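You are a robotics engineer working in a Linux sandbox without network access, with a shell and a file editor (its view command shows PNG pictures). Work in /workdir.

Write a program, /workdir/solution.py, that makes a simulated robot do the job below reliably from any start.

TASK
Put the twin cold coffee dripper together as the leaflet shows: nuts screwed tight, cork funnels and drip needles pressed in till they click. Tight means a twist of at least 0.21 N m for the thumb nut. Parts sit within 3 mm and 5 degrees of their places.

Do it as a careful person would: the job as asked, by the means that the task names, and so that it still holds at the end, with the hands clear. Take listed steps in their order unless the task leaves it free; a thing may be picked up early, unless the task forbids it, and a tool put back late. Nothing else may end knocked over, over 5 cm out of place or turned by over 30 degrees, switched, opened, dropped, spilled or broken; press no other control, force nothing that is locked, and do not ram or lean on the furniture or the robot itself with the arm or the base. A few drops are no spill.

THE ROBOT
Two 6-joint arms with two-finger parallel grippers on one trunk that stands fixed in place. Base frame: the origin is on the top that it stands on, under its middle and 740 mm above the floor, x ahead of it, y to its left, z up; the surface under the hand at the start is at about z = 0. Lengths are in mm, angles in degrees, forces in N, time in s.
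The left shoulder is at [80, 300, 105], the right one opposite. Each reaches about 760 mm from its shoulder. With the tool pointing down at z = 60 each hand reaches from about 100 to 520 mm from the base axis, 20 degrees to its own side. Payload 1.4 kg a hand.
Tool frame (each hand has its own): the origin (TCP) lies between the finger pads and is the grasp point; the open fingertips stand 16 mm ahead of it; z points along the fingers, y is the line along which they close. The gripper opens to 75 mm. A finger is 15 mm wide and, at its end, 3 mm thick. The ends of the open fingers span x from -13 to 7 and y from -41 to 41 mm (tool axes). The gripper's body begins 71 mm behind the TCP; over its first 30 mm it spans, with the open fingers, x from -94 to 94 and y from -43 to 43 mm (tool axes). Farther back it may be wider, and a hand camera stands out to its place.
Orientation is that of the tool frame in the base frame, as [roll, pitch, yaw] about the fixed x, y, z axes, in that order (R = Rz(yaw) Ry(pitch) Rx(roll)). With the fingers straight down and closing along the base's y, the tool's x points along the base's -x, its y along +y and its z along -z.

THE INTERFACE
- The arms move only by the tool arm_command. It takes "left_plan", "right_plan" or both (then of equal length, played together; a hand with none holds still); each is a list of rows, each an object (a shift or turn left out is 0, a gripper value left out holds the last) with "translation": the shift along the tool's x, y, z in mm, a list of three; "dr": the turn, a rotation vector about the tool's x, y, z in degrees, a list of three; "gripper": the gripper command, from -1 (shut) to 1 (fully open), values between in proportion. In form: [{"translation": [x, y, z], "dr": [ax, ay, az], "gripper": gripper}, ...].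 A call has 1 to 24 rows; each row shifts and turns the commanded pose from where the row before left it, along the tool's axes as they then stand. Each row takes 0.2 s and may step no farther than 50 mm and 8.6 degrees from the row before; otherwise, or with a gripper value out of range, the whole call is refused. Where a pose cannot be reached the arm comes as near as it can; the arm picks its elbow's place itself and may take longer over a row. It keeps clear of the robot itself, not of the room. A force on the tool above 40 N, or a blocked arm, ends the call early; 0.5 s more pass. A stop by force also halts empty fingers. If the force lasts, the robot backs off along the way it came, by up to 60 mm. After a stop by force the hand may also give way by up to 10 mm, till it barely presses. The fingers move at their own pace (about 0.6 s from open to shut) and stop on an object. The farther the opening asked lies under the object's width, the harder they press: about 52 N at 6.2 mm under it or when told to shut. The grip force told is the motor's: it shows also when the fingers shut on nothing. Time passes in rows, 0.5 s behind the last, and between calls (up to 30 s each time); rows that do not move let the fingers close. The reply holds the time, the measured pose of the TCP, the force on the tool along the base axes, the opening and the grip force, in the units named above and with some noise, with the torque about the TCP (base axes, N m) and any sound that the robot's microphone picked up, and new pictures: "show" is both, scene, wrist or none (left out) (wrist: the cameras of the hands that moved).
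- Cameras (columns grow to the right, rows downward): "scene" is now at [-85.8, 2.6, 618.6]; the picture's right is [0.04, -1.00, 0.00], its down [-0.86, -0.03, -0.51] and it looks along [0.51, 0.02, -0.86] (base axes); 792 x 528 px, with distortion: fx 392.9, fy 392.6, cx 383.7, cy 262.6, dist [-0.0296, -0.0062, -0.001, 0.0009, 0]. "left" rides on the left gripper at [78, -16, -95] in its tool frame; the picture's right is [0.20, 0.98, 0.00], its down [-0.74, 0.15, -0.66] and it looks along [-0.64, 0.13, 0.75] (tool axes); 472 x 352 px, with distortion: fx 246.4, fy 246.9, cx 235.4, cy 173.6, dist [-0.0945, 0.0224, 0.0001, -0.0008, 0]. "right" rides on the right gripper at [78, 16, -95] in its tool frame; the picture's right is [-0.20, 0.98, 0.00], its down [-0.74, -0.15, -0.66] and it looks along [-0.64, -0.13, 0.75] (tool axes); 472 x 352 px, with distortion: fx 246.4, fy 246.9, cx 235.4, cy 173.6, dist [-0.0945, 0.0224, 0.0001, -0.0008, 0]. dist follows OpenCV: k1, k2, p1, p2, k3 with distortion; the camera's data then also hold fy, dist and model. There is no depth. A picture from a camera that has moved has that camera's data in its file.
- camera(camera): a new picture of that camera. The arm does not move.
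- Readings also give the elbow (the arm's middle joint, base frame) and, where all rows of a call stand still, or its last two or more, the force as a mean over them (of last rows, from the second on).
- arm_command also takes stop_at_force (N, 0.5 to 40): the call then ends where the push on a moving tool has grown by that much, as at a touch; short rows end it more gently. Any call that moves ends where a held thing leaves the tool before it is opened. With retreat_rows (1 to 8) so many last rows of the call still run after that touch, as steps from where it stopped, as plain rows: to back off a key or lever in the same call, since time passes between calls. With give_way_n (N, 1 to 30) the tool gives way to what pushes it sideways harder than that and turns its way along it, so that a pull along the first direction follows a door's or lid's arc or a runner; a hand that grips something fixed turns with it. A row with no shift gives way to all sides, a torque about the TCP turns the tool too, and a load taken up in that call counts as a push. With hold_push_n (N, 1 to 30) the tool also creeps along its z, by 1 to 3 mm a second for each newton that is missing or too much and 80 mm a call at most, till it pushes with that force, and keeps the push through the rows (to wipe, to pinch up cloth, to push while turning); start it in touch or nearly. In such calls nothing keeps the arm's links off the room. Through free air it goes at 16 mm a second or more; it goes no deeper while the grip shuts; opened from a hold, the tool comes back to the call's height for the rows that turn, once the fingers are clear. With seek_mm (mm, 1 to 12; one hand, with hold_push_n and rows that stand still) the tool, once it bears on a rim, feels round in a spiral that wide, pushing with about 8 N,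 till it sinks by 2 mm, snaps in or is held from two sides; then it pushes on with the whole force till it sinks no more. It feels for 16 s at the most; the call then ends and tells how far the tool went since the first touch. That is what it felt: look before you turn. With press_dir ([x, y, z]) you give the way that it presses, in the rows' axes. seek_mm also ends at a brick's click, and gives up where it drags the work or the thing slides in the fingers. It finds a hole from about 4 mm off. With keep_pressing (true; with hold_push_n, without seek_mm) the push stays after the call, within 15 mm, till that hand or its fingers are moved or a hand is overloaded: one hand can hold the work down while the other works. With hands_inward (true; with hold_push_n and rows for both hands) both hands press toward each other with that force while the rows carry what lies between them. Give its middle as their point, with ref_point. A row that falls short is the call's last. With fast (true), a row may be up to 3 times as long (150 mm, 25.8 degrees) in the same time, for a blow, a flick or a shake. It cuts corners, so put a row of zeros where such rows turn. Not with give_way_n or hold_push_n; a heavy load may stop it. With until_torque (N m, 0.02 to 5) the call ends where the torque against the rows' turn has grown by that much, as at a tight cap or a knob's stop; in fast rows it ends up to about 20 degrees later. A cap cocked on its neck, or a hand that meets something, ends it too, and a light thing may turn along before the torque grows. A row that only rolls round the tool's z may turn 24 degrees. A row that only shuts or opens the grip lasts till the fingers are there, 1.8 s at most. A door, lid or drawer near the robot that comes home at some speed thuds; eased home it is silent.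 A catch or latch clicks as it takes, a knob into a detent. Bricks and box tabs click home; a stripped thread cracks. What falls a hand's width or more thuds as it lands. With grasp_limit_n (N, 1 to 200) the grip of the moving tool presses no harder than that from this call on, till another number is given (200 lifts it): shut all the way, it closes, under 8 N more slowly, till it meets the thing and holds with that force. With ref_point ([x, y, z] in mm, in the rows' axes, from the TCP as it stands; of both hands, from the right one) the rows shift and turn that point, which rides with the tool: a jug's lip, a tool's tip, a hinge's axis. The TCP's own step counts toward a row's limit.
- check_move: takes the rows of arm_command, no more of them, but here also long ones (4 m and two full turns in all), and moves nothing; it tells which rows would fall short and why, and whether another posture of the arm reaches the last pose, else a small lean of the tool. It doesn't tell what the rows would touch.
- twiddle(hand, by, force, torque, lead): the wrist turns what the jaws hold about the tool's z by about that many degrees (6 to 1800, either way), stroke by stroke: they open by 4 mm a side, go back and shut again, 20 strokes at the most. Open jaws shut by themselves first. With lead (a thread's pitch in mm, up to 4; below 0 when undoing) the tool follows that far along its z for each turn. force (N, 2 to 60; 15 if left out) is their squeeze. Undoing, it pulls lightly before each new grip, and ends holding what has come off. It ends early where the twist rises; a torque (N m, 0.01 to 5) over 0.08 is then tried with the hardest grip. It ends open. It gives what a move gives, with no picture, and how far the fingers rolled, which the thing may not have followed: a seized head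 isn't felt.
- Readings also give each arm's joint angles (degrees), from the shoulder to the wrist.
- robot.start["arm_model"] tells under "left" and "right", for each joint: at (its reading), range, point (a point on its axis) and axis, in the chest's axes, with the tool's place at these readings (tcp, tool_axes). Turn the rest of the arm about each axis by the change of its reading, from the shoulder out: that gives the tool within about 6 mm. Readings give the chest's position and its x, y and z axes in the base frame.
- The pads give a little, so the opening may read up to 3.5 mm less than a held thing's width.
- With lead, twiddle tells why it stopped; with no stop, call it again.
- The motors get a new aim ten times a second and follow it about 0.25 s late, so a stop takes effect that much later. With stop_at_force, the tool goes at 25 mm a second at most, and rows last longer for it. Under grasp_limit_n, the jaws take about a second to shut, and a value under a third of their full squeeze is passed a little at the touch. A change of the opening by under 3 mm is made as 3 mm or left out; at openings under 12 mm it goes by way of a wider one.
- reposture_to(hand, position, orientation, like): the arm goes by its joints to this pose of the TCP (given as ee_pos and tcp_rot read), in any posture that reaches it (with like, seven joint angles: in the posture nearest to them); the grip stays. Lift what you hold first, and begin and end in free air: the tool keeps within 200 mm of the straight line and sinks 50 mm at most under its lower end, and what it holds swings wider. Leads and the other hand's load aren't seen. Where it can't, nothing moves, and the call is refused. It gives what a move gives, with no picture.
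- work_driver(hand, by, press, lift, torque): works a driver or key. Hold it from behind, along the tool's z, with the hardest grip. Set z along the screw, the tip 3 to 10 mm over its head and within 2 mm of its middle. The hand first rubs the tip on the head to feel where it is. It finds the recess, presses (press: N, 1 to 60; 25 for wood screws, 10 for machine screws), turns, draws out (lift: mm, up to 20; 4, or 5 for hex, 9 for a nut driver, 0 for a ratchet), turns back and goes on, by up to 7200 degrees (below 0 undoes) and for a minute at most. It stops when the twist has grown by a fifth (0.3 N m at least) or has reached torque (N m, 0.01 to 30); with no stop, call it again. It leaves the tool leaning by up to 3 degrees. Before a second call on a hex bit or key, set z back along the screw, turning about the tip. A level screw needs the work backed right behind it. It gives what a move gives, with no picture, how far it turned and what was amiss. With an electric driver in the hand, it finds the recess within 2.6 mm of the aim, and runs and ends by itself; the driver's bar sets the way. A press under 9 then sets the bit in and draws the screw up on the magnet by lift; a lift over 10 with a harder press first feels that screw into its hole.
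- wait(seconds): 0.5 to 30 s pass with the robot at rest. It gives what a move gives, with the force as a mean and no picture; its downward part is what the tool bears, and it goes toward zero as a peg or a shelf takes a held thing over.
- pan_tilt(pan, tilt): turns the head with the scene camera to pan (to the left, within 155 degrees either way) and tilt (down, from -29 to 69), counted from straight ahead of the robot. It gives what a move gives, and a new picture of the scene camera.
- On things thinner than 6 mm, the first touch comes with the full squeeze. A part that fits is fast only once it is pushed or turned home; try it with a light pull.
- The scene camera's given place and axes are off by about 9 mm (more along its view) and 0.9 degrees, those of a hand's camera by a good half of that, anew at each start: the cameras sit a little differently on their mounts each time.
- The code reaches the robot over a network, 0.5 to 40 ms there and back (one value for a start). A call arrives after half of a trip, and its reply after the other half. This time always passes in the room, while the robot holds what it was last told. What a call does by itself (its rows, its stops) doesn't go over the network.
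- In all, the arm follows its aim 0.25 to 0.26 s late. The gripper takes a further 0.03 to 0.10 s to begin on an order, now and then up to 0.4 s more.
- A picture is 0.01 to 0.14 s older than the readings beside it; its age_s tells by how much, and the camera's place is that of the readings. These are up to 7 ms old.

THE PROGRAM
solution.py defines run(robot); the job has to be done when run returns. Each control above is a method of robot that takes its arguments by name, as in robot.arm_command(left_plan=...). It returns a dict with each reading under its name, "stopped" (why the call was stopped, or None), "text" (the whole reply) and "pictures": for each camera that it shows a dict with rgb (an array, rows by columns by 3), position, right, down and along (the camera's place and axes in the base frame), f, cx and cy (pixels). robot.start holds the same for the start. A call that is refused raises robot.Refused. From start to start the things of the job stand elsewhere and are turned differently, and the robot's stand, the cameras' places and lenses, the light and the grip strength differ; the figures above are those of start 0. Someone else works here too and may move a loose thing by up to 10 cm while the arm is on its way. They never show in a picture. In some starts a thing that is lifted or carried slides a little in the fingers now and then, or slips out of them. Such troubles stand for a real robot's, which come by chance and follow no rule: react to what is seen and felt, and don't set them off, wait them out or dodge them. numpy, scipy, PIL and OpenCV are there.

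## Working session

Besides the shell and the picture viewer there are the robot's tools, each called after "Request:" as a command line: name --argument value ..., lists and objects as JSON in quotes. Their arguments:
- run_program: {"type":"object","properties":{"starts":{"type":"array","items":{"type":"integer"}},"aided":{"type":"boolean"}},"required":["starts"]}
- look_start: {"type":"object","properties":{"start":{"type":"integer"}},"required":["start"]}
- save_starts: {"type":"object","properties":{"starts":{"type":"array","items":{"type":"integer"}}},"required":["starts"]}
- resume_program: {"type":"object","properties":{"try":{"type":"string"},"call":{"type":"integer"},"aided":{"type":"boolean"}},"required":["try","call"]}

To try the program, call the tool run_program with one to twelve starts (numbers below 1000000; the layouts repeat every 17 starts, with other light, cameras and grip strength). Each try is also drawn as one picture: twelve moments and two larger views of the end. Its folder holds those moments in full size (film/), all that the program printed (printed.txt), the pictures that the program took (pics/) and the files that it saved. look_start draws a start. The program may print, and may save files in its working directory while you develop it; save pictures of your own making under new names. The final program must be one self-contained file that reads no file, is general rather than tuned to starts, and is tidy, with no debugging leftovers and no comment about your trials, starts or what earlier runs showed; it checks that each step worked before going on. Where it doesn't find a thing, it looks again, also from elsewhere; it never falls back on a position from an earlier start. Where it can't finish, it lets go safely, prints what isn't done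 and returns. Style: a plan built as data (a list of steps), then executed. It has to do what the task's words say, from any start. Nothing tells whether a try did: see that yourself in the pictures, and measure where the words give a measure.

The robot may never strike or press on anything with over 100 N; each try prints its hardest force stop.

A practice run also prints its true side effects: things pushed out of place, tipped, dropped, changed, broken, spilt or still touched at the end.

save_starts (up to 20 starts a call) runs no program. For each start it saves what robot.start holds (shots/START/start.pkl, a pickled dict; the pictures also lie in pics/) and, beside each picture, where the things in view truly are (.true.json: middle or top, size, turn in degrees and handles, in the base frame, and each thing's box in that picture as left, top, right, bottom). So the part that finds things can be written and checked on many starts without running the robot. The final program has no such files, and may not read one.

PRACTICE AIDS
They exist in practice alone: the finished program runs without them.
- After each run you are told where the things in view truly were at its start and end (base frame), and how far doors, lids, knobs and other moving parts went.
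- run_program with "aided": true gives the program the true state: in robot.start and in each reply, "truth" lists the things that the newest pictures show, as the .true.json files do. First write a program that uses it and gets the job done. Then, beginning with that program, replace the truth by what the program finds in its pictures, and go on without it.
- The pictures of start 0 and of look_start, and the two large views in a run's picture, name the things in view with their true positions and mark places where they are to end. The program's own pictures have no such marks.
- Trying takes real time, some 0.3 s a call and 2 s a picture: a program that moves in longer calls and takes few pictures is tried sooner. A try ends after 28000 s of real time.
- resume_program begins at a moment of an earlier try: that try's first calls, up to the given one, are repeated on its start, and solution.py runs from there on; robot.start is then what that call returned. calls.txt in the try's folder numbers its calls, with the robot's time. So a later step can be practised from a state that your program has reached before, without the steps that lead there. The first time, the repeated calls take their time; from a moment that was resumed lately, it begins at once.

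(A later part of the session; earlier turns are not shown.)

```bash
cd /workdir && cat src/c_vision.py src/d_arm.py
```

```text
# ---------------------------------------------------------------------------
# Pictures, and fitting the edges of known shapes to them
# ---------------------------------------------------------------------------
class View:
    """One picture with the pose of the camera that took it."""

    def __init__(self, picture):
        self.rgb = picture["rgb"]
        self.pose = shift(*picture["position"])
        self.pose[:3, :3] = Rotation.from_matrix(np.c_[picture["right"], picture["down"], picture["along"]]).as_matrix()
        self.focal = np.array([picture["f"], picture.get("fy", picture["f"])])
        self.centre = np.array([picture["cx"], picture["cy"]])
        self.distortion = np.asarray(picture.get("dist", np.zeros(5)), float)
        self.masked = np.zeros(self.rgb.shape[:2], np.uint8)
        smooth = cv2.GaussianBlur(20 * np.sqrt(self.rgb.astype(np.float32) + 8), (0, 0), 0.6)
        self.gradient = [cv2.Sobel(smooth, -1, dx, 1 - dx) / 8 for dx in (1, 0)]

    @property
    def eye(self):
        return self.pose[:3, 3]

    def to_pixels(self, local):
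        flat = local[..., :2] / np.maximum(local[..., 2:], 1e-3)
        x, y = flat[..., 0], flat[..., 1]
        r2 = np.minimum(x * x + y * y, 3)
        k1, k2, p1, p2 = self.distortion[:4]
        gain = 1 + r2 * (k1 + r2 * k2)
        bent = [x * gain + 2 * p1 * x * y + p2 * (r2 + 2 * x * x), y * gain + p1 * (r2 + 2 * y * y) + 2 * p2 * x * y]
        return np.stack(bent, -1) * self.focal + self.centre

    def project(self, points):
        return self.to_pixels(apply(inv(self.pose), points))

    def shows(self, points):
        """Which points fall within the picture and not on a masked part of it."""
        local = apply(inv(self.pose), points)
        pixels = self.to_pixels(local)
        size = np.array(self.rgb.shape[1::-1])
        inside = (local[..., 2] > 20) & ((pixels > 3) & (pixels < size - 4)).all(-1)
        index = np.clip(np.round(pixels), 0, size - 1).astype(int)
        return inside & (self.masked[index[..., 1], index[..., 0]] == 0)

    def mask_hull(self, points, margin):
        hull = cv2.convexHull(np.clip(self.project(points), -2e4, 2e4).round().astype(np.int32))
        cv2.fillConvexPoly(self.masked, hull, 1)
        cv2.polylines(self.masked, [hull], True, 1, 2 * margin + 1)

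    def normals(self, points, directions):
        along = self.project(points + 0.2 * directions) - self.project(points)
        return along[..., ::-1] * [1, -1] / np.maximum(norm(along, axis=-1, keepdims=True), 1e-9)

    def contrast(self, pixels, normals):
        """Strength of the edge across the normals, less what runs the other way."""
        gx, gy = (sample(image, pixels) for image in self.gradient)
        nx, ny = normals[..., :1], normals[..., 1:]
        across, along = (np.sqrt((g * g).mean(-1)) for g in (gx * nx + gy * ny, gx * ny - gy * nx))
        return across - 0.5 * along

    def visible_edges(self, thing, others, pixel_spacing=3.0):
        spacing = np.clip(pixel_spacing * norm(thing.foot - self.eye) / self.focal[0], 1.0, 12.0)
        points, directions = thing.edges(self.eye, spacing)
        keep = self.shows(points)
        for other in others:
            if other is not thing and keep.any():
                keep[keep] = ~other.hides(points[keep], self.eye)
        return points[keep], directions[keep]

    def nearest_edges(self, points, normals, reach):
        """Offsets in pixels from the points to the nearest strong edges, and their strengths."""
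        steps = np.arange(-reach - 0.5, reach + 0.6, 0.5)
        profile = self.contrast(self.project(points)[:, None] + normals[:, None] * steps[:, None], normals[:, None])
        peaks = (profile[:, 1:-1] >= profile[:, :-2]) & (profile[:, 1:-1] > profile[:, 2:])
        merit = peaks * np.minimum(profile[:, 1:-1], 12) * np.exp(-((steps[1:-1] / reach) ** 2))
        best, rows = merit.argmax(1) + 1, np.arange(len(points))
        before, top, after = (profile[rows, best + k] for k in (-1, 0, 1))
        offsets = steps[best] + 0.25 * (before - after) / np.minimum(before - 2 * top + after, -1e-6)
        return np.clip(offsets, -reach, reach), np.where(merit.max(1) > 0, top, 0)

    def evidence(self, points, directions, reach):
        """Normal equations for a small motion of the points in the camera's frame."""
        if not len(points):
            return np.zeros((6, 6)), np.zeros(6)
        normals = self.normals(points, directions)
        offsets, strengths = self.nearest_edges(points, normals, reach)
        local = apply(inv(self.pose), points)
        pixels = self.to_pixels(local)
        slope = np.stack([((self.to_pixels(local + 0.01 * axis) - pixels) * normals).sum(1) / 0.01 for axis in np.eye(3)], 1)
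        jacobian = np.c_[slope, np.radians(np.cross(local, slope))]
        weights = np.clip(strengths - FAINT_EDGE, 0, 3) / 3 / (1 + (offsets / max(0.4, reach / 3)) ** 2)
        return jacobian.T @ (jacobian * weights[:, None]), jacobian.T @ (weights * offsets)

    def agreement(self, thing, others, reach=1.0):
        """Share of the thing's visible edges that the picture bears out, and how many there are."""
        points, directions = self.visible_edges(thing, others)
        if not len(points):
            return 0.0, 0
        offsets, strengths = self.nearest_edges(points, self.normals(points, directions), reach + 1)
        return float(np.mean((np.abs(offsets) < reach) & (strengths > 2 * FAINT_EDGE))), len(points)

    def best_motion(self, points, directions, motions):
        """Which of the motions puts the edge points best on edges of the picture."""
        moved = points @ motions[:, :3, :3].transpose(0, 2, 1) + motions[:, None, :3, 3]
        strengths = self.contrast(self.project(moved), self.normals(points, directions)[None])
        return motions[np.clip(strengths, 0, 5).mean(1).argmax()]


FAINT_EDGE = 0.7


def sample(image, pixels):
    flat = np.ascontiguousarray(pixels, np.float32).reshape(-1, 2)
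    padded = np.resize(flat, (-(-len(flat) // 1024), 1024, 2))
    values = cv2.remap(image, padded, None, cv2.INTER_LINEAR, borderMode=cv2.BORDER_REPLICATE)
    return values.reshape(padded.shape[0] * 1024, -1)[:len(flat)].reshape(pixels.shape[:-1] + (-1,))


def adjust(pairs, others, assign, spread, reaches, start=None):
    """Fit parameters so that things lie on their edges in the pictures.

    pairs lists (view, thing); assign(values) sets the poses of both from the parameters,
    whose prior is zero with the given spread. Returns the values and their uncertainty.
    """
    spread = np.asarray(spread, float)
    values = np.zeros(len(spread)) if start is None else np.array(start, float)

    def relative(trial):
        assign(trial)
        return np.array([inv(view.pose) @ thing.pose for view, thing in pairs])

    for reach in reaches:
        back = inv(relative(values))
        motions = np.array([relative(values + 1e-3 * unit) @ back for unit in np.eye(len(values))])
        spin = np.degrees(motions[..., [2, 0, 1], [1, 2, 0]] - motions[..., [1, 2, 0], [2, 0, 1]]) / 2
        slopes = np.concatenate([motions[..., :3, 3], spin], -1) / 1e-3
        assign(values)
        matrix, vector = np.diag(spread ** -2), -values * spread ** -2
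        for k, (view, thing) in enumerate(pairs):
            information, pull = view.evidence(*view.visible_edges(thing, others), reach)
            matrix += slopes[:, k] @ information @ slopes[:, k].T
            vector += slopes[:, k] @ pull
        values = values + np.linalg.solve(matrix, vector)
    assign(values)
    return values, np.sqrt(np.diag(inv(matrix)))


def align(view, things, others, frame, spread, reaches=(4, 3, 2, 1.5, 1.5), search=None):
    """Move things together onto their edges; spread and search are shifts and turns in a frame."""
    poses = [thing.pose for thing in things]

    def assign(step):
        for thing, pose in zip(things, poses):
            thing.pose = frame @ nudge(step) @ inv(frame) @ pose

    start = np.zeros(6)
    if search is not None:
        points, directions = (np.vstack(part) for part in zip(*[view.visible_edges(thing, others, 5) for thing in things]))
        if len(points):
            motion = view.best_motion(points, directions, frame @ search @ inv(frame))
            start = difference(inv(frame) @ motion @ frame, np.eye(4), np.zeros(3))
    return adjust([(view, thing) for thing in things], others, assign, np.maximum(spread, 1e-3), reaches, start)


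def motion_grid(*ranges):
    """All combinations of six (extent, step) ranges, as a stack of motions."""
    axes = [np.arange(-round(r[0] / r[1]), round(r[0] / r[1]) + 1) * r[1] if r else np.zeros(1) for r in ranges]
    steps = np.stack(np.meshgrid(*axes), -1).reshape(-1, 6)
    motions = np.tile(np.eye(4), (len(steps), 1, 1))
    motions[:, :3, :3] = Rotation.from_rotvec(steps[:, 3:], degrees=True).as_matrix()
    motions[:, :3, 3] = steps[:, :3]
    return motions


# ---------------------------------------------------------------------------
# The arms
# ---------------------------------------------------------------------------
class Trouble(Exception):
    """A step did not go as planned."""


FULL_OPENING = 75.0
JOINT_FRICTION = np.array([0.2, 0.45, 0.35, 0.5, 0.4, 0.45])  # degrees by which a joint trails its aim
JOINT_LEVER = np.radians([450, 450, 400, 260, 200, 100])  # mm that the hand moves for a degree
JOINT_FLEX = np.array([0, 0.06, 0.04, 0.7, 0.7, 0])  # degrees per N m that the motors do not see
TRAVEL_POSTURE = np.array([0.0, -30.0, 90.0, 78.0, 0.0, 0.0])

# The left hand's camera and fingers in its tool frame; the right hand is their mirror image.
CAMERA_MOUNT = shift(77.85, -16.15, -95.2)
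CAMERA_MOUNT[:3, :3] = Rotation.from_matrix([[0.2028, -0.7388, -0.6426], [0.9792, 0.1535, 0.1326], [0, -0.6561, 0.7546]]).as_matrix()
FINGER_HULL = np.array([[5.5, 0, 16.5], [5.5, 3, 16.5], [5.7, 7.7, -12], [6, 25, -52], [6, 25, -74], [-60, 25, -64],
                        [-60, 3, -46], [-8.5, 3, 12.5], [-8.5, 0, 12.5], [-60, 0, -46], [-60, 0, -64], [6, 0, -64]])
FINGER_OUTLINES = {
    -1: [[(5.4, -2.8, 16.15), (5.7, -7.65, -11.8), (5.85, -25.2, -54.2), (6.1, -25, -62.1), (-59.7, -24.8, -62.4)],
         [(5.4, -2.8, 16.15), (3.8, -0.3, 17.5), (-9.3, 0.3, 10.6), (-60, -3.1, -46.2)]],
    1: [[(4.5, 0.3, 15.85), (5.2, 3, 16.2), (5.5, 7.7, -11.5), (4.9, 23.8, -48.5), (3.5, 25.4, -73.85)],
        [(4.5, 0.3, 15.85), (-6.7, -0.4, 13.7), (-52.1, 2, -37.55)],
        [(6.7, -34.7, -64.4), (7.15, -22.8, -64.4)], [(-2.2, -35.5, -64.3), (-20, -35.3, -63.9)]],
}
LINK_BALLS = {
    1: [(0, 0, z, 46) for z in (60, 110, 160, 210, 264)],
    2: [(-40, 0, 40, 44)] + [(-60, 0, z, 36) for z in (85, 125, 165, 205)],
    3: [(0, 0, 0, 42), (0, 0, 40, 42)],
    5: [(0, 0, 0, 42), (0, 0, 40, 40)],
}
HAND_BALLS = [(x, y, -82, 21) for x in (-76, -44, -12) for y in (-26, 0, 26)]


def polyline(corners, spacing):
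    return np.vstack([segment(a, b, spacing) for a, b in zip(corners, corners[1:])])


@dataclass(eq=False)
class Fingers:
    """The outline of a hand's own fingers, as a thing that edges can be fitted to."""
    lines: np.ndarray
    pose: np.ndarray
    foot = np.zeros(3)

    def edges(self, eye, spacing):
        return self.lines[:, :3], self.lines[:, 3:]


class Arm:
    """One arm: where its hand truly is, given what the motors read, and how to move it."""

    # Joint offsets (degrees), shift (mm) and tilt (degrees) of the arm's foot, and joint flex beyond the usual.
    ERROR_SPREAD = np.array([0.5, 0.5, 0.5, 4, 4, 4, 8, 8, 4, 0.5, 0.5, 0.3, 0.04, 0.04, 0.3, 0.3])

    def __init__(self, robot, name):
        self.robot, self.name, self.side = robot, name, SIDES[name]
        self.mirror = np.diag([1.0, self.side, 1.0, 1.0])
        self.mount = self.mirror @ CAMERA_MOUNT @ np.diag([self.side, 1.0, 1.0, 1.0])
        self.errors = np.zeros(len(self.ERROR_SPREAD))
        self.load = None
        self.grip = None  # pose of the load in the tool frame
        self.read(robot.start)
        self.aim = self.joints

    # -- where the hand is --------------------------------------------------

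    def read(self, reply):
        tool = shift(*reply[f"{self.name}_ee_pos"])
        tool[:3, :3] = Rotation.from_euler("xyz", reply[f"{self.name}_tcp_rot"], degrees=True).as_matrix()
        self.joints = inverse_kinematics(tool, self.side)
        self.opening = reply[f"{self.name}_grip_width"]
        self.reply = reply
        if self.load:
            self.load.pose = self.tool() @ self.grip
        return reply

    def footing(self):
        return nudge(self.errors[6:12], np.array([LINKS[0][0, 3], self.side * ARM_SPACING, 0]))

    def misreading(self, joints):
        """By how much the joints truly stand beyond their readings."""
        return self.errors[:6] + (JOINT_FLEX + np.r_[0, self.errors[12:], 0]) * weight_torques(joints)

    def links(self, joints):
        footing = self.footing()
        return [footing @ pose for pose in link_poses(joints + self.misreading(joints), self.side)]

    def tool(self, joints=None):
        return self.links(self.joints if joints is None else joints)[-1]

    def joints_for(self, tool):
        joints = inverse_kinematics(inv(self.footing()) @ tool, self.side)
        return joints - self.misreading(joints - self.misreading(joints))

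    def jacobian(self, joints, point):
        """Shift of a point (mm) and turn (degrees) of the hand for a degree of each joint."""
        links = self.links(joints)
        axes = np.array([link[:3, axis] for link, axis in zip(links, JOINT_AXES)])
        levers = point - np.array([link[:3, 3] for link in links[:6]])
        return np.c_[np.radians(np.cross(axes, levers)), axes].T

    def finger_points(self, corners, sign, opening):
        return (np.asarray(corners, float) + [0, sign * opening / 2, 0]) * [1, self.side, 1]

    def hand_balls(self, opening):
        """Balls (x, y, z, radius) in the tool frame that cover the gripper and its camera."""
        outline = np.vstack([FINGER_HULL, polyline([*FINGER_HULL, FINGER_HULL[0]], 7)[:, :3]])
        fingers = np.vstack([self.finger_points(outline * [1, sign, 1], sign, opening) for sign in (1, -1)])
        stalk = np.linspace(self.mount[:3, 3], [0, 0, -110], 5)
        return np.vstack([np.c_[fingers, np.zeros(len(fingers))], HAND_BALLS, np.c_[stalk, [16, 9, 9, 9, 9]]])

    # -- pictures -------------------------------------------------------------

    def view(self, reply=None):
        """The hand camera's picture, from the given reply or newly taken, with the fingers masked."""
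        reply = reply or self.robot.camera(camera=self.name)
        view = View(reply["pictures"][self.name])
        view.pose = self.mount
        for sign in (1, -1):
            view.mask_hull(self.finger_points(FINGER_HULL * [1, sign, 1], sign, self.opening), 2)
        view.mask_hull(np.array([(x, y, z) for x in (-70, 7) for y in (-60, 60) for z in (-70, -74)], float), 3)
        view.joints = self.joints
        view.pose = self.tool() @ self.mount
        return view

    def find_camera_mount(self, view):
        """Fit the camera's place on the hand to the outline of the open fingers."""
        lines = np.vstack([polyline(self.finger_points(corners, sign, self.opening), 2.0)
                           for sign, outlines in FINGER_OUTLINES.items() for corners in outlines])
        fingers, nominal = Fingers(lines, np.eye(4)), self.mount
        view.pose, view.masked = nominal, np.zeros_like(view.masked)
        align(view, [fingers], [], nominal, [4, 4, 4, 0.6, 0.6, 0.6], (4, 3, 3, 2, 2, 1.5, 1.5), motion_grid((10, 1), (10, 1), (10, 2), 0, 0, 0))
        self.mount = inv(fingers.pose) @ nominal

    # -- moving ---------------------------------------------------------------

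    def follow(self, waypoints, opening=None, rest=1, pace=1.0, **options):
        """Send the joints' aim through the waypoints. Returns the last reply."""
        aims = [self.aim]
        for waypoint in waypoints:
            start, count = aims[-1], 1
            while not fits_rows(link_poses(np.linspace(start, waypoint, count + 1), self.side)[-1], pace):
                count += 1 + count // 8
            aims += list(np.linspace(start, waypoint, count + 1)[1:])
        aims += [aims[-1]] * max(rest, 2 - len(aims))
        poses = link_poses(np.array(aims), self.side)[-1]
        steps = inv(poses[:-1]) @ poses[1:]
        rows = [{"translation": step[:3, 3].tolist(), "dr": spin.tolist()} for step, spin in zip(steps, rotation_vector(steps))]
        if opening is not None:
            rows[0]["gripper"] = float(np.clip(2 * opening / FULL_OPENING - 1, -1, 1))
        show = options.pop("show", "none")
        for first in range(0, len(rows), 24):
            last = min(first + 24, len(rows))
            reply = self.read(self.robot.arm_command(**{f"{self.name}_plan": rows[first:last]}, show=show if last == len(rows) else "none", **options))
            self.aim = aims[last]
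            if reply["stopped"] or "out of reach" in reply["text"]:
                self.aim = self.joints
                raise Trouble(f"the {self.name} arm was stopped: {reply['stopped'] or 'out of reach'}")
        return reply

    def resync(self, joints=None):
        """Give the arm an absolute aim, which rows alone cannot."""
        joints = self.joints if joints is None else joints
        pose = link_poses(joints, self.side)[-1]
        angles = Rotation.from_matrix(pose[:3, :3]).as_euler("xyz", degrees=True)
        self.read(self.robot.reposture_to(hand=self.name, position=pose[:3, 3].tolist(), orientation=angles.tolist()))
        self.aim = joints

    def line(self, start, end, spacing=8.0):
        """Joint angles along a straight move of the tool."""
        step = difference(end, start, start[:3, 3])
        count = int(np.ceil(max(norm(step[:3]) / spacing, norm(step[3:]) / 4, 1)))
        return self.joints_for(np.array([blend(start, end, (k + 1) / count) for k in range(count)]))


def fits_rows(poses, pace):
    steps = inv(poses[:-1]) @ poses[1:]
    return norm(steps[:, :3, 3], axis=1).max() <= 45 * pace and norm(rotation_vector(steps), axis=1).max() <= 8 * pace


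# ---------------------------------------------------------------------------
# Keeping clear of things
# ---------------------------------------------------------------------------
ROBOT_BODY = [Thing("mast", standing(-40, 0), Shape([Round(40, 0, 700)]), False)] + [
    Thing("arm foot", standing(60, side * ARM_SPACING), Shape([Round(50, 0, 140), Block(38, 102, 0, 8)]), False) for side in (1, -1)]


def gaps(points, radii, obstacles):
    """For each of a stack of point sets, the smallest gap to the obstacles, up to 60 mm."""
    gap = np.full(len(points), 60.0)
    for thing in obstacles:
        near = np.abs(points - thing.foot).max(-1) < thing.shape.extent + 60 + radii
        if near.any():
            distance = np.full(near.shape, np.inf)
            distance[near] = thing.distance(points[near])
            gap = np.minimum(gap, (distance - radii).min(1))
    return gap


class Clearance:
    """Tells how far an arm in given postures, with what it carries, stays from everything else."""

    def __init__(self, arm, obstacles, opening, load=None, grip=None, mates=()):
        self.arm = arm
        self.obstacles = [thing for thing in obstacles if thing is not load]
        self.hand = arm.hand_balls(opening)
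        self.cargo = apply(grip, load.shape.surface) if load else np.zeros((0, 3))
        self.mates = mates

    def __call__(self, joints):
        joints = np.atleast_2d(joints)
        usable = joint_margin(joints) > 0
        links = self.arm.links(np.where(usable[:, None], joints, TRAVEL_POSTURE))

        def carried(link, points):
            return points[:, :3] @ links[link][:, :3, :3].transpose(0, 2, 1) + links[link][:, None, :3, 3]

        balls = {link: np.array(found, float) for link, found in LINK_BALLS.items()}
        limbs = np.concatenate([carried(link, found) for link, found in balls.items()], 1)
        limb_radii = np.concatenate([found[:, 3] for found in balls.values()])
        hand, radii = carried(6, self.hand), self.hand[:, 3]
        gap = np.minimum(gaps(hand, radii, self.obstacles + ROBOT_BODY), (hand[..., 2] - radii).min(1))
        upper = len(balls[1])
        gap = np.minimum(gap, gaps(limbs[:, :upper], limb_radii[:upper], self.obstacles + ROBOT_BODY[:1]))
        gap = np.minimum(gap, gaps(limbs[:, upper:], limb_radii[upper:], self.obstacles + ROBOT_BODY))
        gap = np.minimum(gap, (limbs[..., 2] - limb_radii).min(1))
        if len(self.cargo):
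            cargo = carried(6, self.cargo)
            gap = np.minimum(gap, gaps(cargo, 0.0, [thing for thing in self.obstacles if thing not in self.mates] + ROBOT_BODY))
            if not self.mates:
                gap = np.minimum(gap, cargo[..., 2].min(1))
            hand, radii = np.concatenate([hand, cargo], 1), np.r_[radii, np.zeros(len(self.cargo))]
        to_upper_arm = norm(hand[:, :, None] - limbs[:, None, :upper], axis=-1).min(-1) - radii - limb_radii[0]
        return np.where(usable, np.minimum(gap, to_upper_arm.min(1)), -99.0)


def travel(a, b):
    return norm((np.asarray(a) - b) * JOINT_LEVER, axis=-1)


def find_route(start, goal, clearance, room=28.0):
    """Waypoints from one posture to another that keep room around the arm, less near both ends."""
    start_gap, goal_gap = clearance(np.array([start, goal])) - 1.5

    def free(a, b):
        path = np.linspace(a, b, int(travel(a, b) / 14) + 2)
        needed = np.minimum(room, np.minimum(start_gap + 0.12 * travel(path, start), goal_gap + 0.12 * travel(path, goal)))
        return all((clearance(path[k::3]) >= needed[k::3]).all() for k in range(min(3, len(path))))

    if free(start, goal):
        return [goal]
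    random = np.random.default_rng(0)
    raised = [np.r_[end[0], TRAVEL_POSTURE[1:]] for end in (start, goal)]
    vias = [end + share * (high - end) for share in (0.25, 0.5, 1.0) for end, high in zip((start, goal), raised)]
    vias[4:4] = [(start + goal) / 2 + share * ((raised[0] + raised[1]) - (start + goal)) / 2 for share in (0.3, 0.6)]
    trees = [[[start]], [[goal]]]
    for attempt in range(250):
        if attempt < len(vias):
            via = vias[attempt]
        else:
            ends = random.permutation([start, goal, *raised])
            via = ends[0] + random.uniform(0, 0.7) * (ends[1] - ends[0]) + random.normal(0, [12, 10, 10, 12, 10, 15])
        if clearance(via)[0] < min(room, start_gap + 0.12 * travel(via, start), goal_gap + 0.12 * travel(via, goal)):
            continue
        branches = []
        for tree in trees:
            nearest = sorted(tree, key=lambda branch: travel(branch[-1], via) + 40 * len(branch))[:3]
            branch = next((branch for branch in nearest if free(branch[-1], via)), None)
            if branch:
                tree.append(branch + [via])
                branches.append(branch)
        if len(branches) == 2:
            return (branches[0] + [via] + branches[1][::-1])[1:]
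    if room > 10:
        return find_route(start, goal, clearance, room / 2)
    raise Trouble("no free way for the arm")
```

```bash
cd /workdir && cat dev/exp_lib.py dev/harness.py dev/e2.py dev/lib.py dev/build.py
```

```text
GRASP={ # height of pad point, pad point along tool z, width, opening, lift
 'flask':(60,4,54,75,30),'cork':(12,10,56,75,25),'leg':(102,4,16,40,22),'shelf':(5,10,58,75,25),'nut':(11,10,26,46,25),
 'cup':(56,4,54,75,30),'filter':(54,9,12,34,25),'tank':(80,4,56,75,25),'needle':(81,9,12,34,30),'lid':(13,10,56,75,25)}
def grasp_pose(kind,pose,heading,lean):
    h,z,*_=GRASP[kind]
    return tool_pose(apply(pose,[0,0,h]),heading,lean)@shift(1.5,0,-z)
def up(T,d): return shift(z=d)@T
class Job:
    def __init__(s,r):
        s.r=r;s.arms={h:Arm(r,h) for h in SIDES};s.k=0
    def world0(s):
        cal=pickle.load(open('/workdir/dev/cal0c.pkl','rb'))
        for h,a in s.arms.items(): a.errors,a.mount=cal[h]
        y0=-30
        def T(k,x,y,z=0): return Thing(k,standing(x,y,z))
        s.base=T('base',370,y0)
        s.things=[s.base,T('shelf',245,y0,12),T('leg rack',490,y0),T('needle rack',230,y0-215),T('leg',490,y0+50,4),T('leg',490,y0-50,4),T('needle',230,y0-187,8),T('needle',230,y0-243,8),
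          T('flask',113,-52),T('flask',235,-333),T('cork',106,101),T('cork',471,-270),T('cup',339,-254),T('cup',398,277),T('filter',132,-232),T('filter',231,335),T('lid',464,172),T('lid',477,-155),T('nut',200,244),T('nut',309,231),T('tank',506,275),T('tank',653,-326)]
        s.extra=[Thing('board',standing(600,y0),Shape([Block(35,195,0,320)])),Thing('stand',standing(430,y0+425),Shape([Block(55,55,0,200)]))]
    def dump(s,name):
        d=dict(things=[(t.kind,t.pose) for t in s.things],arms={h:(a.errors,a.mount,a.aim,a.grip,s.things.index(a.load) if a.load else None) for h,a in s.arms.items()})
        pickle.dump(d,open(f'state_{name}.pkl','wb'));s.r.say('CHECKPOINT',name,'after call',s.r.n)
    def restore(s,f):
        s.world0();d=pickle.load(open(f,'rb'))
        for t,(k,p) in zip(s.things,d['things']): t.pose=p
        for h,a in s.arms.items():
            a.errors,a.mount,a.aim,a.grip,i=d['arms'][h];a.load=None if i is None else s.things[i]
    def find(s,kind,x,y): return min([t for t in s.things if t.kind==kind],key=lambda t:norm(t.foot[:2]-[x,y]))
    def clear(s,a,opening=None,mates=(),skip=()):
        return Clearance(a,[t for t in s.things+s.extra if t not in skip],a.opening if opening is None else opening,a.load,a.grip,mates)
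    def go(s,a,q,**k):
        t=time.time();way=find_route(a.aim,q,s.clear(a,max(a.opening,k.get('opening') or 0)));s.r.say('route',len(way),round(time.time()-t,1))
        w=[]
        for x in way: w+=[x,x]
        return a.follow(w[:-1],**k)
    def park(s,a): s.go(a,np.r_[120*a.side,10,70,70,0,0])
    def snap(s,v,things,name):
        s.k+=1;save(f'v{s.k:02d}_{name}.png',draw(v,things,s.things))
    def choose(s,t,goal,entry,mates,leans,hands=('left','right'),heads=None,heads2=None):
        best=[]
        h,z,w,opening,lift=GRASP[t.kind]
        for hn in hands:
            a=s.arms[hn]
            for lean in leans:
                res=[]
                for pose,hs,rise,carry in ((t.pose,heads,lift,False),(goal,heads2,entry+10,True)):
                    hs=np.arange(-180,180,10.) if hs is None else np.array(hs,float)
                    T=np.array([[up(grasp_pose(t.kind,pose,x,lean),d) for d in (0,rise/2,rise)] for x in hs]);q=a.joints_for(T)
                    c=Clearance(a,[x for x in s.things+s.extra if x is not t],opening if not carry else w+14)(q.reshape(-1,6)).reshape(-1,3)
                    m=joint_margin(q).min(1);sc=np.minimum(m,6)+np.minimum(c[:,1:].min(1),15)+2*np.minimum(c[:,0],6)-.04*np.abs(q[:,0,4])-.03*np.abs(q[:,0,5])-100*(m<2.5)-100*(c.min(1)<1)
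                    i=np.nan_to_num(sc,nan=-999).argmax();res.append((sc[i],hs[i],round(m[i],1),c[i].round(1)))
                best.append((np.nan_to_num(res[0][0]+res[1][0]-.3*abs(lean-10),nan=-999),hn,lean,res))
        b=max(best,key=lambda b:b[0]);s.r.say('choice',b)
        assert b[0]>-50
        return s.arms[b[1]],b[2],b[3][0][1],b[3][1][1]
    def glide(s,a,Ts,force=0,point=None,rest=0,**k):
        q=a.joints_for(np.array(Ts));assert joint_margin(q).min()>-3,q
        ff=np.degrees(a.jacobian(a.joints,point)[:3].T@(-UP*force))/JOINT_STIFFNESS if force else 0
        return a.follow(np.clip(q+a.bias+ff,JOINT_RANGE[:,0]+.2,JOINT_RANGE[:,1]-.2),rest=rest,**k)
    def settle(s,a,T,point,tol=1.2,n=3):
        errs=[]
        for i in range(n+1):
            err=apply(a.tool()@inv(T),point)-point;errs.append(err.round(1).tolist())
            if i==n or norm(err[:2])<tol and abs(err[2])<1.5*tol: break
            a.bias=a.bias+.8*(a.joints_for(T)-a.joints);s.glide(a,[T])
        s.r.say('settle',errs,'rot',difference(T,a.tool(),point)[3:],'bias',a.bias)
    def pick(s,a,t,heading,lean):
        h,z,w,opening,lift=GRASP[t.kind];rise=max(lift,t.shape.height-h+35);a.bias=np.zeros(6)
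        H=next(H for H in [up(grasp_pose(t.kind,t.pose,heading,lean+e),rise) for e in range(0,40,5)] if joint_margin(a.joints_for(H))>2)
        v=a.view(s.go(a,a.joints_for(H),opening=opening,rest=1,show='wrist'))
        p0=t.pose;x,sd=align(v,[t],s.things,t.pose,[6,6,.7,0,0,2 if t.kind in('leg','shelf') else 0],search=motion_grid((6,1),(6,1),0,0,0,0))
        s.r.say('look',t.kind,x,sd,v.agreement(t,s.things),t.foot,truth_near(a.reply,t.kind,t.foot));s.snap(v,[t],'look')
        T=grasp_pose(t.kind,t.pose,heading+(x[5] if t.kind in('leg','shelf') else 0),lean)
        a.follow(a.line(H,up(T,1.5),15),rest=0)
        s.settle(a,T,T[:3,3],1.5,3)
        a.follow([a.aim],opening=0,rest=4)
        a.load,a.grip=t,inv(a.tool())@t.pose;a.grip[1,3]-=apply(a.grip,[0,0,h])[1]
        s.r.say('gripped',a.opening,a.reply[a.name+'_gripper_force'])
        T=a.tool();s.glide(a,[up(T,d) for d in np.linspace(0,lift+3,4)[1:]])
    def measure(s,a,v,refs,name='hover'):
        t=a.load;h=GRASP[t.kind][0];fr=a.tool()@shift(-1.5,0,GRASP[t.kind][1])
        x,sd=align(v,[t],s.things,fr,[.7,.5,.7,.5,1,.5],(2,1.5,1.5));a.grip=inv(a.tool())@t.pose
        s.r.say('inhand',x,sd,v.agreement(t,s.things),'centre',apply(t.pose,[0,0,t.shape.height/2]),'tilt',round(tilt_of(t.pose),1),truth_near(a.reply,t.kind,t.foot))
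        old=[r.pose for r in refs];fr=shift(*t.foot)
        x,sd=align(v,refs,s.things,fr,[2,2,2,.5,.5,.5]);s.r.say('refs',x,sd,[np.round(v.agreement(r,s.things),2).tolist() for r in refs]);s.snap(v,refs+[t],name)
        for r,p in zip(refs,old): r.pose=p
        return fr@nudge(x)@inv(fr)
    def hover(s,a,goal,entry,heading,refs,gap=10):
        t=a.load
        goal=goal@turn(Z,wrap(heading-heading_of(goal@inv(a.grip))) if t.kind not in('leg','shelf') else 180*round((heading-heading_of(goal@inv(a.grip)))/180))
        v=a.view(s.go(a,a.joints_for(up(goal,entry+gap)@inv(a.grip)),rest=2,show='wrist',pace=.7))
        M=s.measure(a,v,refs)
        return M@goal
    def where(s,a,goal): return difference(a.load.pose,goal,a.load.foot)
    def release(s,a,goal,rise=45):
        t=a.load;a.load=None;w=GRASP[t.kind][2]
        a.follow([a.joints],rest=0)
        a.follow([a.aim],opening=min(75,w+16),rest=3);t.pose=goal;T=a.tool()
        qs=next(qs for qs in [a.line(T,up(T,rise)@turn(Y,-e),15) for e in range(0,40,4)] if joint_margin(qs).min()>1)
        v=a.view(a.follow(qs,rest=1,show='wrist'));s.snap(v,[t],'done');s.r.say('released',t.kind,goal[:3,3],truth_near(a.reply,t.kind,t.foot))
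def run(robot):
    r=Log(robot);j=Job(r)
    try: experiment(r,j)
    except Exception: r.say(traceback.format_exc());print('CRASH')
    r.save()

def insert(r,j,a,goal,entry,radius=0,off=(0,0),depth=None,corner=0,tries=8):
    t=a.load;G=lambda P:P@inv(a.grip);a.bias=np.zeros(6);h=np.radians(heading_of(G(goal)));u=-np.array([np.cos(h),np.sin(h),0]);s=np.cross(UP,u);c=goal[:3,3]
    def P(z,o=0,th=0,d=0):
        m=nudge(np.r_[(u+corner*s)*d+UP*z+o,(s-corner*u)*th],c+u*radius+corner*8*s);return G(m@goal)
    th=4 if radius else 0;z0=None
    for k in range(tries):
        o=np.r_[off,0]+(1.3*np.sqrt(k)*np.array([np.cos(2.4*k),np.sin(2.4*k),0]));d=-2.5 if th else 0
        j.glide(a,[P(entry+4,o,th,d)]);T=P(entry+4,o,th,d);j.settle(a,T,apply(T@a.grip,[0,0,0]),1.3,2)
        if th:
            j.glide(a,[P(entry,o,th,d),P(entry-5,o,th,d)]);r.say(' touch',j.where(a,goal))
            j.glide(a,[P(entry-6,o,th,x) for x in(1,4,7)]);r.say(' drag',j.where(a,goal))
            j.glide(a,[P(entry-7,o,th/2,6),P(entry-8,o,0,4),P(entry-9,o,0,0)])
        else: j.glide(a,[P(z,o) for z in(entry,entry-4,entry-8)])
        w=j.where(a,goal);r.say('try',k,w)
        if w[2]<entry-3.5 or tries==1: break
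    else: raise Trouble('not in')
    o=np.r_[w[:2],0]*.5;end=-3 if depth is None else depth
    if entry-8>end:
        j.glide(a,[P(z,o) for z in np.linspace(entry-8,end,int((entry-end)/5)+1)[1:]]);r.say('down',j.where(a,goal))
def press(r,j,a,goal,forces,at=0):
    T=a.tool()
    for F in forces:
        o=j.glide(a,[T],F,a.load.foot+UP*at);r.say('press',F,j.where(a,goal))
        if 'heard' in o: break
    j.glide(a,[a.tool()]);r.say('relaxed',j.where(a,goal))
import pickle,time,sys,os,traceback
np.set_printoptions(precision=2,suppress=True,linewidth=200)
NAMES={'coffee flask':'flask','cork funnel':'cork','dripper leg':'leg','dripper shelf':'shelf','thumb nut':'nut','grounds cup':'cup','mesh filter':'filter','water tank':'tank','drip needle':'needle','tank lid':'lid'}
class Log:
    def __init__(s,r): s.r=r; s.log=[('start',{},r.start)]; s.start=r.start; s.Refused=r.Refused; s.f=open('log.txt','w'); s.n=0
    def __getattr__(s,n):
        def f(**k):
            t=time.time();o=getattr(s.r,n)(**k); s.log.append((n,k,o)); s.n+=1
            h='left' if 'left_plan' in k or k.get('hand')=='left' or k.get('camera')=='left' else 'right'
            extra={a:b for a,b in o.items() if not a.startswith(('left_','right_','chest','head','text','truth','pictures','clock','left joints','right joints')) and b is not None}
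            s.say(f"  #{s.n} {n} {h} t={o.get('clock')} real={time.time()-t:.1f} rows={len(k.get(h+'_plan',[]))} F={o.get(h+'_contact_force')} M={o.get(h+'_moment')} w={o.get(h+'_grip_width')} {extra or ''}")
            return o
        return f
    def say(s,*a): print(*a,file=s.f,flush=True)
    def save(s): pickle.dump(s.log,open('log.pkl','wb'))
def draw(view,things,others=None,S=2,col=(0,255,0),img=None):
    if img is None: img=cv2.resize(view.rgb,None,fx=S,fy=S,interpolation=cv2.INTER_CUBIC)
    for t in things:
        P,_=view.visible_edges(t,things if others is None else others,5)
        for u in view.project(P): cv2.circle(img,tuple(np.round(((u+.5)*S-.5)*8).astype(int)),7,col,-1,cv2.LINE_AA,3)
    return img
def save(f,img): cv2.imwrite(f,np.ascontiguousarray(img[...,::-1]))
def truth_near(o,kind,p):
    c=[t for t in o.get('truth',[]) if NAMES[t['name']]==kind]
    if not c: return None
    t=min(c,key=lambda t:norm(np.array(t['centre'])-p));return t['centre'],t['foot_top_z'],t['yaw'],t['tilt']
def experiment(r,j):
    j.restore('/workdir/runs/016_start0/state_legs.pkl');L,R=j.arms['left'],j.arms['right']
    t=j.find('cork',106,101);fl=j.find('flask',370,20);goal=fl.pose@shift(0,0,72-7.6)
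    a,lean,h1,h2=j.choose(t,goal,7.6,[fl],[10,15,20,30,40],['left'])
    j.pick(a,t,h1,lean);g=j.hover(a,goal,7.6,h2,[j.base,fl]);insert(r,j,a,g,7.6,0,off=(1,2),tries=1,depth=9);press(r,j,a,g,(8,16,22,28))
    j.release(a,goal);j.dump('cork2')
    t=j.find('shelf',245,-30);goal=j.base.pose@shift(0,0,126)
    a,lean,h1,h2=j.choose(t,goal,26,[],[5,10,15,20,25,30],['left'],[-90,90],[-90,90])
    j.pick(a,t,h1,lean);g=j.hover(a,goal,26,h2,[x for x in j.things if x.kind in('base','leg rack','needle rack','needle')]);j.dump('shelfhover');insert(r,j,a,g,26);j.release(a,goal);j.dump('shelf')
    t=j.find('nut',200,244);goal=j.base.pose@shift(0,115,136)
    a,lean,h1,h2=j.choose(t,goal,8,[],[0],['left'])
    j.pick(a,t,h1,lean);g=j.hover(a,goal,16,h2,[x for x in j.things if x.kind in('shelf','leg')],4);j.dump('nuthover')
    insert(r,j,a,g,16,tries=1,depth=9);press(r,j,a,g,(3,6));j.dump('nuton')
    o=a.read(r.twiddle(hand='left',by=720,force=15,torque=.3,lead=1.0));r.say(o['text'][-500:]);r.say(difference(a.tool()@a.grip,g,g[:3,3]),truth_near(o,'nut',g[:3,3]));r.camera(camera='left')
import glob,pickle,sys,time,json,os
for _f in sorted(glob.glob('/workdir/src/[a-y]_*.py')): exec(compile(open(_f).read(),_f,'exec'))
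np.set_printoptions(precision=2,suppress=True,linewidth=200)
NAMES={'coffee flask':'flask','cork funnel':'cork','dripper leg':'leg','dripper shelf':'shelf','thumb nut':'nut','grounds cup':'cup','mesh filter':'filter','water tank':'tank','drip needle':'needle','tank lid':'lid'}
class Fake:
    def __init__(s,start): s.start=start
def draw(view,things,others=None,S=2,col=(0,255,0),img=None):
    if img is None: img=cv2.resize(view.rgb,None,fx=S,fy=S,interpolation=cv2.INTER_CUBIC)
    for t in things:
        P,_=view.visible_edges(t,things if others is None else others)
        for u in view.project(P): cv2.circle(img,tuple(np.round(((u+.5)*S-.5)*8).astype(int)),7,col,-1,cv2.LINE_AA,3)
    return img
def save(f,img): cv2.imwrite(f,np.ascontiguousarray(img[...,::-1]))
def grid(ims,cols):
    h=max(i.shape[0] for i in ims);w=max(i.shape[1] for i in ims);M=np.zeros((h*((len(ims)+cols-1)//cols),w*cols,3),np.uint8)
    for k,i in enumerate(ims): M[k//cols*h:k//cols*h+i.shape[0],k%cols*w:k%cols*w+i.shape[1]]=i
    return M
import glob,sys
out=''.join(open(f).read() for f in sorted(glob.glob('/workdir/src/[a-y]_*.py')))
out+=''.join('\n\n'+open(f).read() for f in sys.argv[1:]) if sys.argv[1:] else open('/workdir/src/z_main.py').read()
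open('/workdir/solution.py','w').write(out);compile(out,'solution.py','exec');print(len(out.split('\n')),'lines')
```

```bash
cd /workdir && ls runs/017_start0 runs/017_start0/film runs/017_start0/pics | head -80; ls start0 start0/pics; cat shots/0/pics/*scene*.true.json | head -60; ls shots/0 shots/0/pics; cat dev/last.sh
```

```text
runs/017_start0:
calls.txt
film
film.png
log.pkl
log.txt
pics
printed.txt
solution.py
state_cork2.pkl
state_shelf.pkl
state_shelfhover.pkl
v01_look.png
v02_hover.png
v03_done.png
v04_look.png
v05_hover.png
v06_done.png

runs/017_start0/film:
00_160s.png
01_168s.png
02_178s.png
03_178s.png
04_188s.png
05_200s.png
06_211s.png
07_223s.png
08_235s.png
09_235s.png
10_248s.png
11_258s.png

runs/017_start0/pics:
135_left.json
135_left.png
136_left.json
136_left.png
142_left.json
142_left.png
154_left.json
154_left.png
155_left.json
155_left.png
161_left.json
161_left.png
192_left.json
192_left.png
start0:
pics

start0/pics:
000_left.json
000_left.png
000_right.json
000_right.png
000_scene.json
000_scene.png
{"time_s": 0.0, "things": [{"name": "dripper shelf", "centre": [245.0, -30.0, 17.0], "size": [264.0, 58.0, 10.0], "yaw": -90.0, "tilt": 0, "foot_top_z": [12.0, 22.0], "box": [329, 258, 483, 296]}, {"name": "dripper leg", "centre": [490.0, 20.0, 76.0], "size": [16.0, 56.0, 144.0], "yaw": -90.0, "tilt": 0, "foot_top_z": [4.0, 148.0], "box": [380, 121, 390, 184]}, {"name": "coffee flask", "centre": [113.0, -52.0, 36.0], "size": [54.0, 54.0, 72.0], "yaw": -65.0, "tilt": 0, "foot_top_z": [0.0, 72.0], "box": [402, 321, 440, 370]}, {"name": "grounds cup", "centre": [398.0, 277.0, 34.0], "size": [54.0, 54.0, 68.0], "yaw": -13.0, "tilt": 0, "foot_top_z": [0.0, 68.0], "box": [231, 175, 267, 215]}, {"name": "mesh filter", "centre": [231.0, 335.0, 30.0],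 "size": [46.0, 46.0, 60.0], "yaw": 12.0, "tilt": 0, "foot_top_z": [0.0, 60.0], "box": [187, 260, 217, 291]}, {"name": "water tank", "centre": [506.0, 275.0, 48.0], "size": [56.0, 56.0, 95.0], "yaw": -175.0, "tilt": 0, "foot_top_z": [0.0, 95.0], "box": [241, 125, 280, 177]}, {"name": "tank lid", "centre": [464.0, 172.0, 8.0], "size": [56.0, 56.0, 16.0], "yaw": 104.0, "tilt": 0, "foot_top_z": [0.0, 16.0], "box": [297, 171, 325, 194]}, {"name": "dripper leg", "centre": [490.0, -80.0, 76.0], "size": [16.0, 56.0, 144.0], "yaw": -90.0, "tilt": 0, "foot_top_z": [4.0, 148.0], "box": [428, 123, 443, 186]}, {"name": "coffee flask", "centre": [235.0, -333.0, 36.0], "size": [54.0, 54.0, 72.0], "yaw": -85.0, "tilt": 0, "foot_top_z": [0.0, 72.0], "box": [561, 260, 611, 307]}, {"name": "grounds cup", "centre": [339.0, -254.0, 34.0], "size": [54.0, 54.0, 68.0], "yaw": -24.0, "tilt": 0, "foot_top_z": [0.0, 68.0], "box": [513, 209, 552, 250]}, {"name": "mesh filter", "centre": [132.0, -232.0, 30.0], "size": [46.0, 46.0, 60.0], "yaw": -8.0, "tilt": 0, "foot_top_z": [0.0, 60.0], "box": [513, 331, 543, 361]}, {"name": "water tank", "centre": [653.0, -326.0, 48.0], "size": [56.0, 56.0, 95.0], "yaw": -99.0, "tilt": 0, "foot_top_z": [0.0, 95.0], "box": [525, 88, 565, 139]}, {"name": "tank lid", "centre": [477.0, -155.0, 8.0], "size": [56.0, 56.0, 16.0], "yaw": -170.0, "tilt": 0, "foot_top_z": [0.0, 16.0], "box": [455, 172, 483, 195]}, {"name": "cork funnel", "centre": [106.0, 101.0, 8.0], "size": [56.0, 56.0, 16.0], "yaw": 166.0, "tilt": 0, "foot_top_z": [0.0, 16.0], "box": [305, 334, 341, 369]}, {"name": "thumb nut", "centre": [200.0, 244.0, 8.0], "size": [28.0, 28.0, 16.0], "yaw": -12.0, "tilt": 0, "foot_top_z": [0.0, 16.0], "box": [239, 286, 258, 303]}, {"name": "drip needle", "centre": [230.0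, -217.0, 52.0], "size": [16.0, 16.0, 88.0], "yaw": 90.0, "tilt": 0, "foot_top_z": [8.0, 96.0], "box": [511, 263, 532, 291]}]}shots/0:
pics
start.pkl

shots/0/pics:
000_left.json
000_left.png
000_left.true.json
000_right.json
000_right.png
000_right.true.json
000_scene.json
000_scene.png
000_scene.true.json
cd /workdir; date; d=$(ls -d runs/* | tail -1); echo $d; cat $d/log.txt | sed 's/np.float64//g; s/arm_command//; s/real=[0-9.]* //' | { if [ "$1" = q ]; then grep -v '^  #.*w=[0-9.]* $'; else cat; fi; } | cut -c1-300
```

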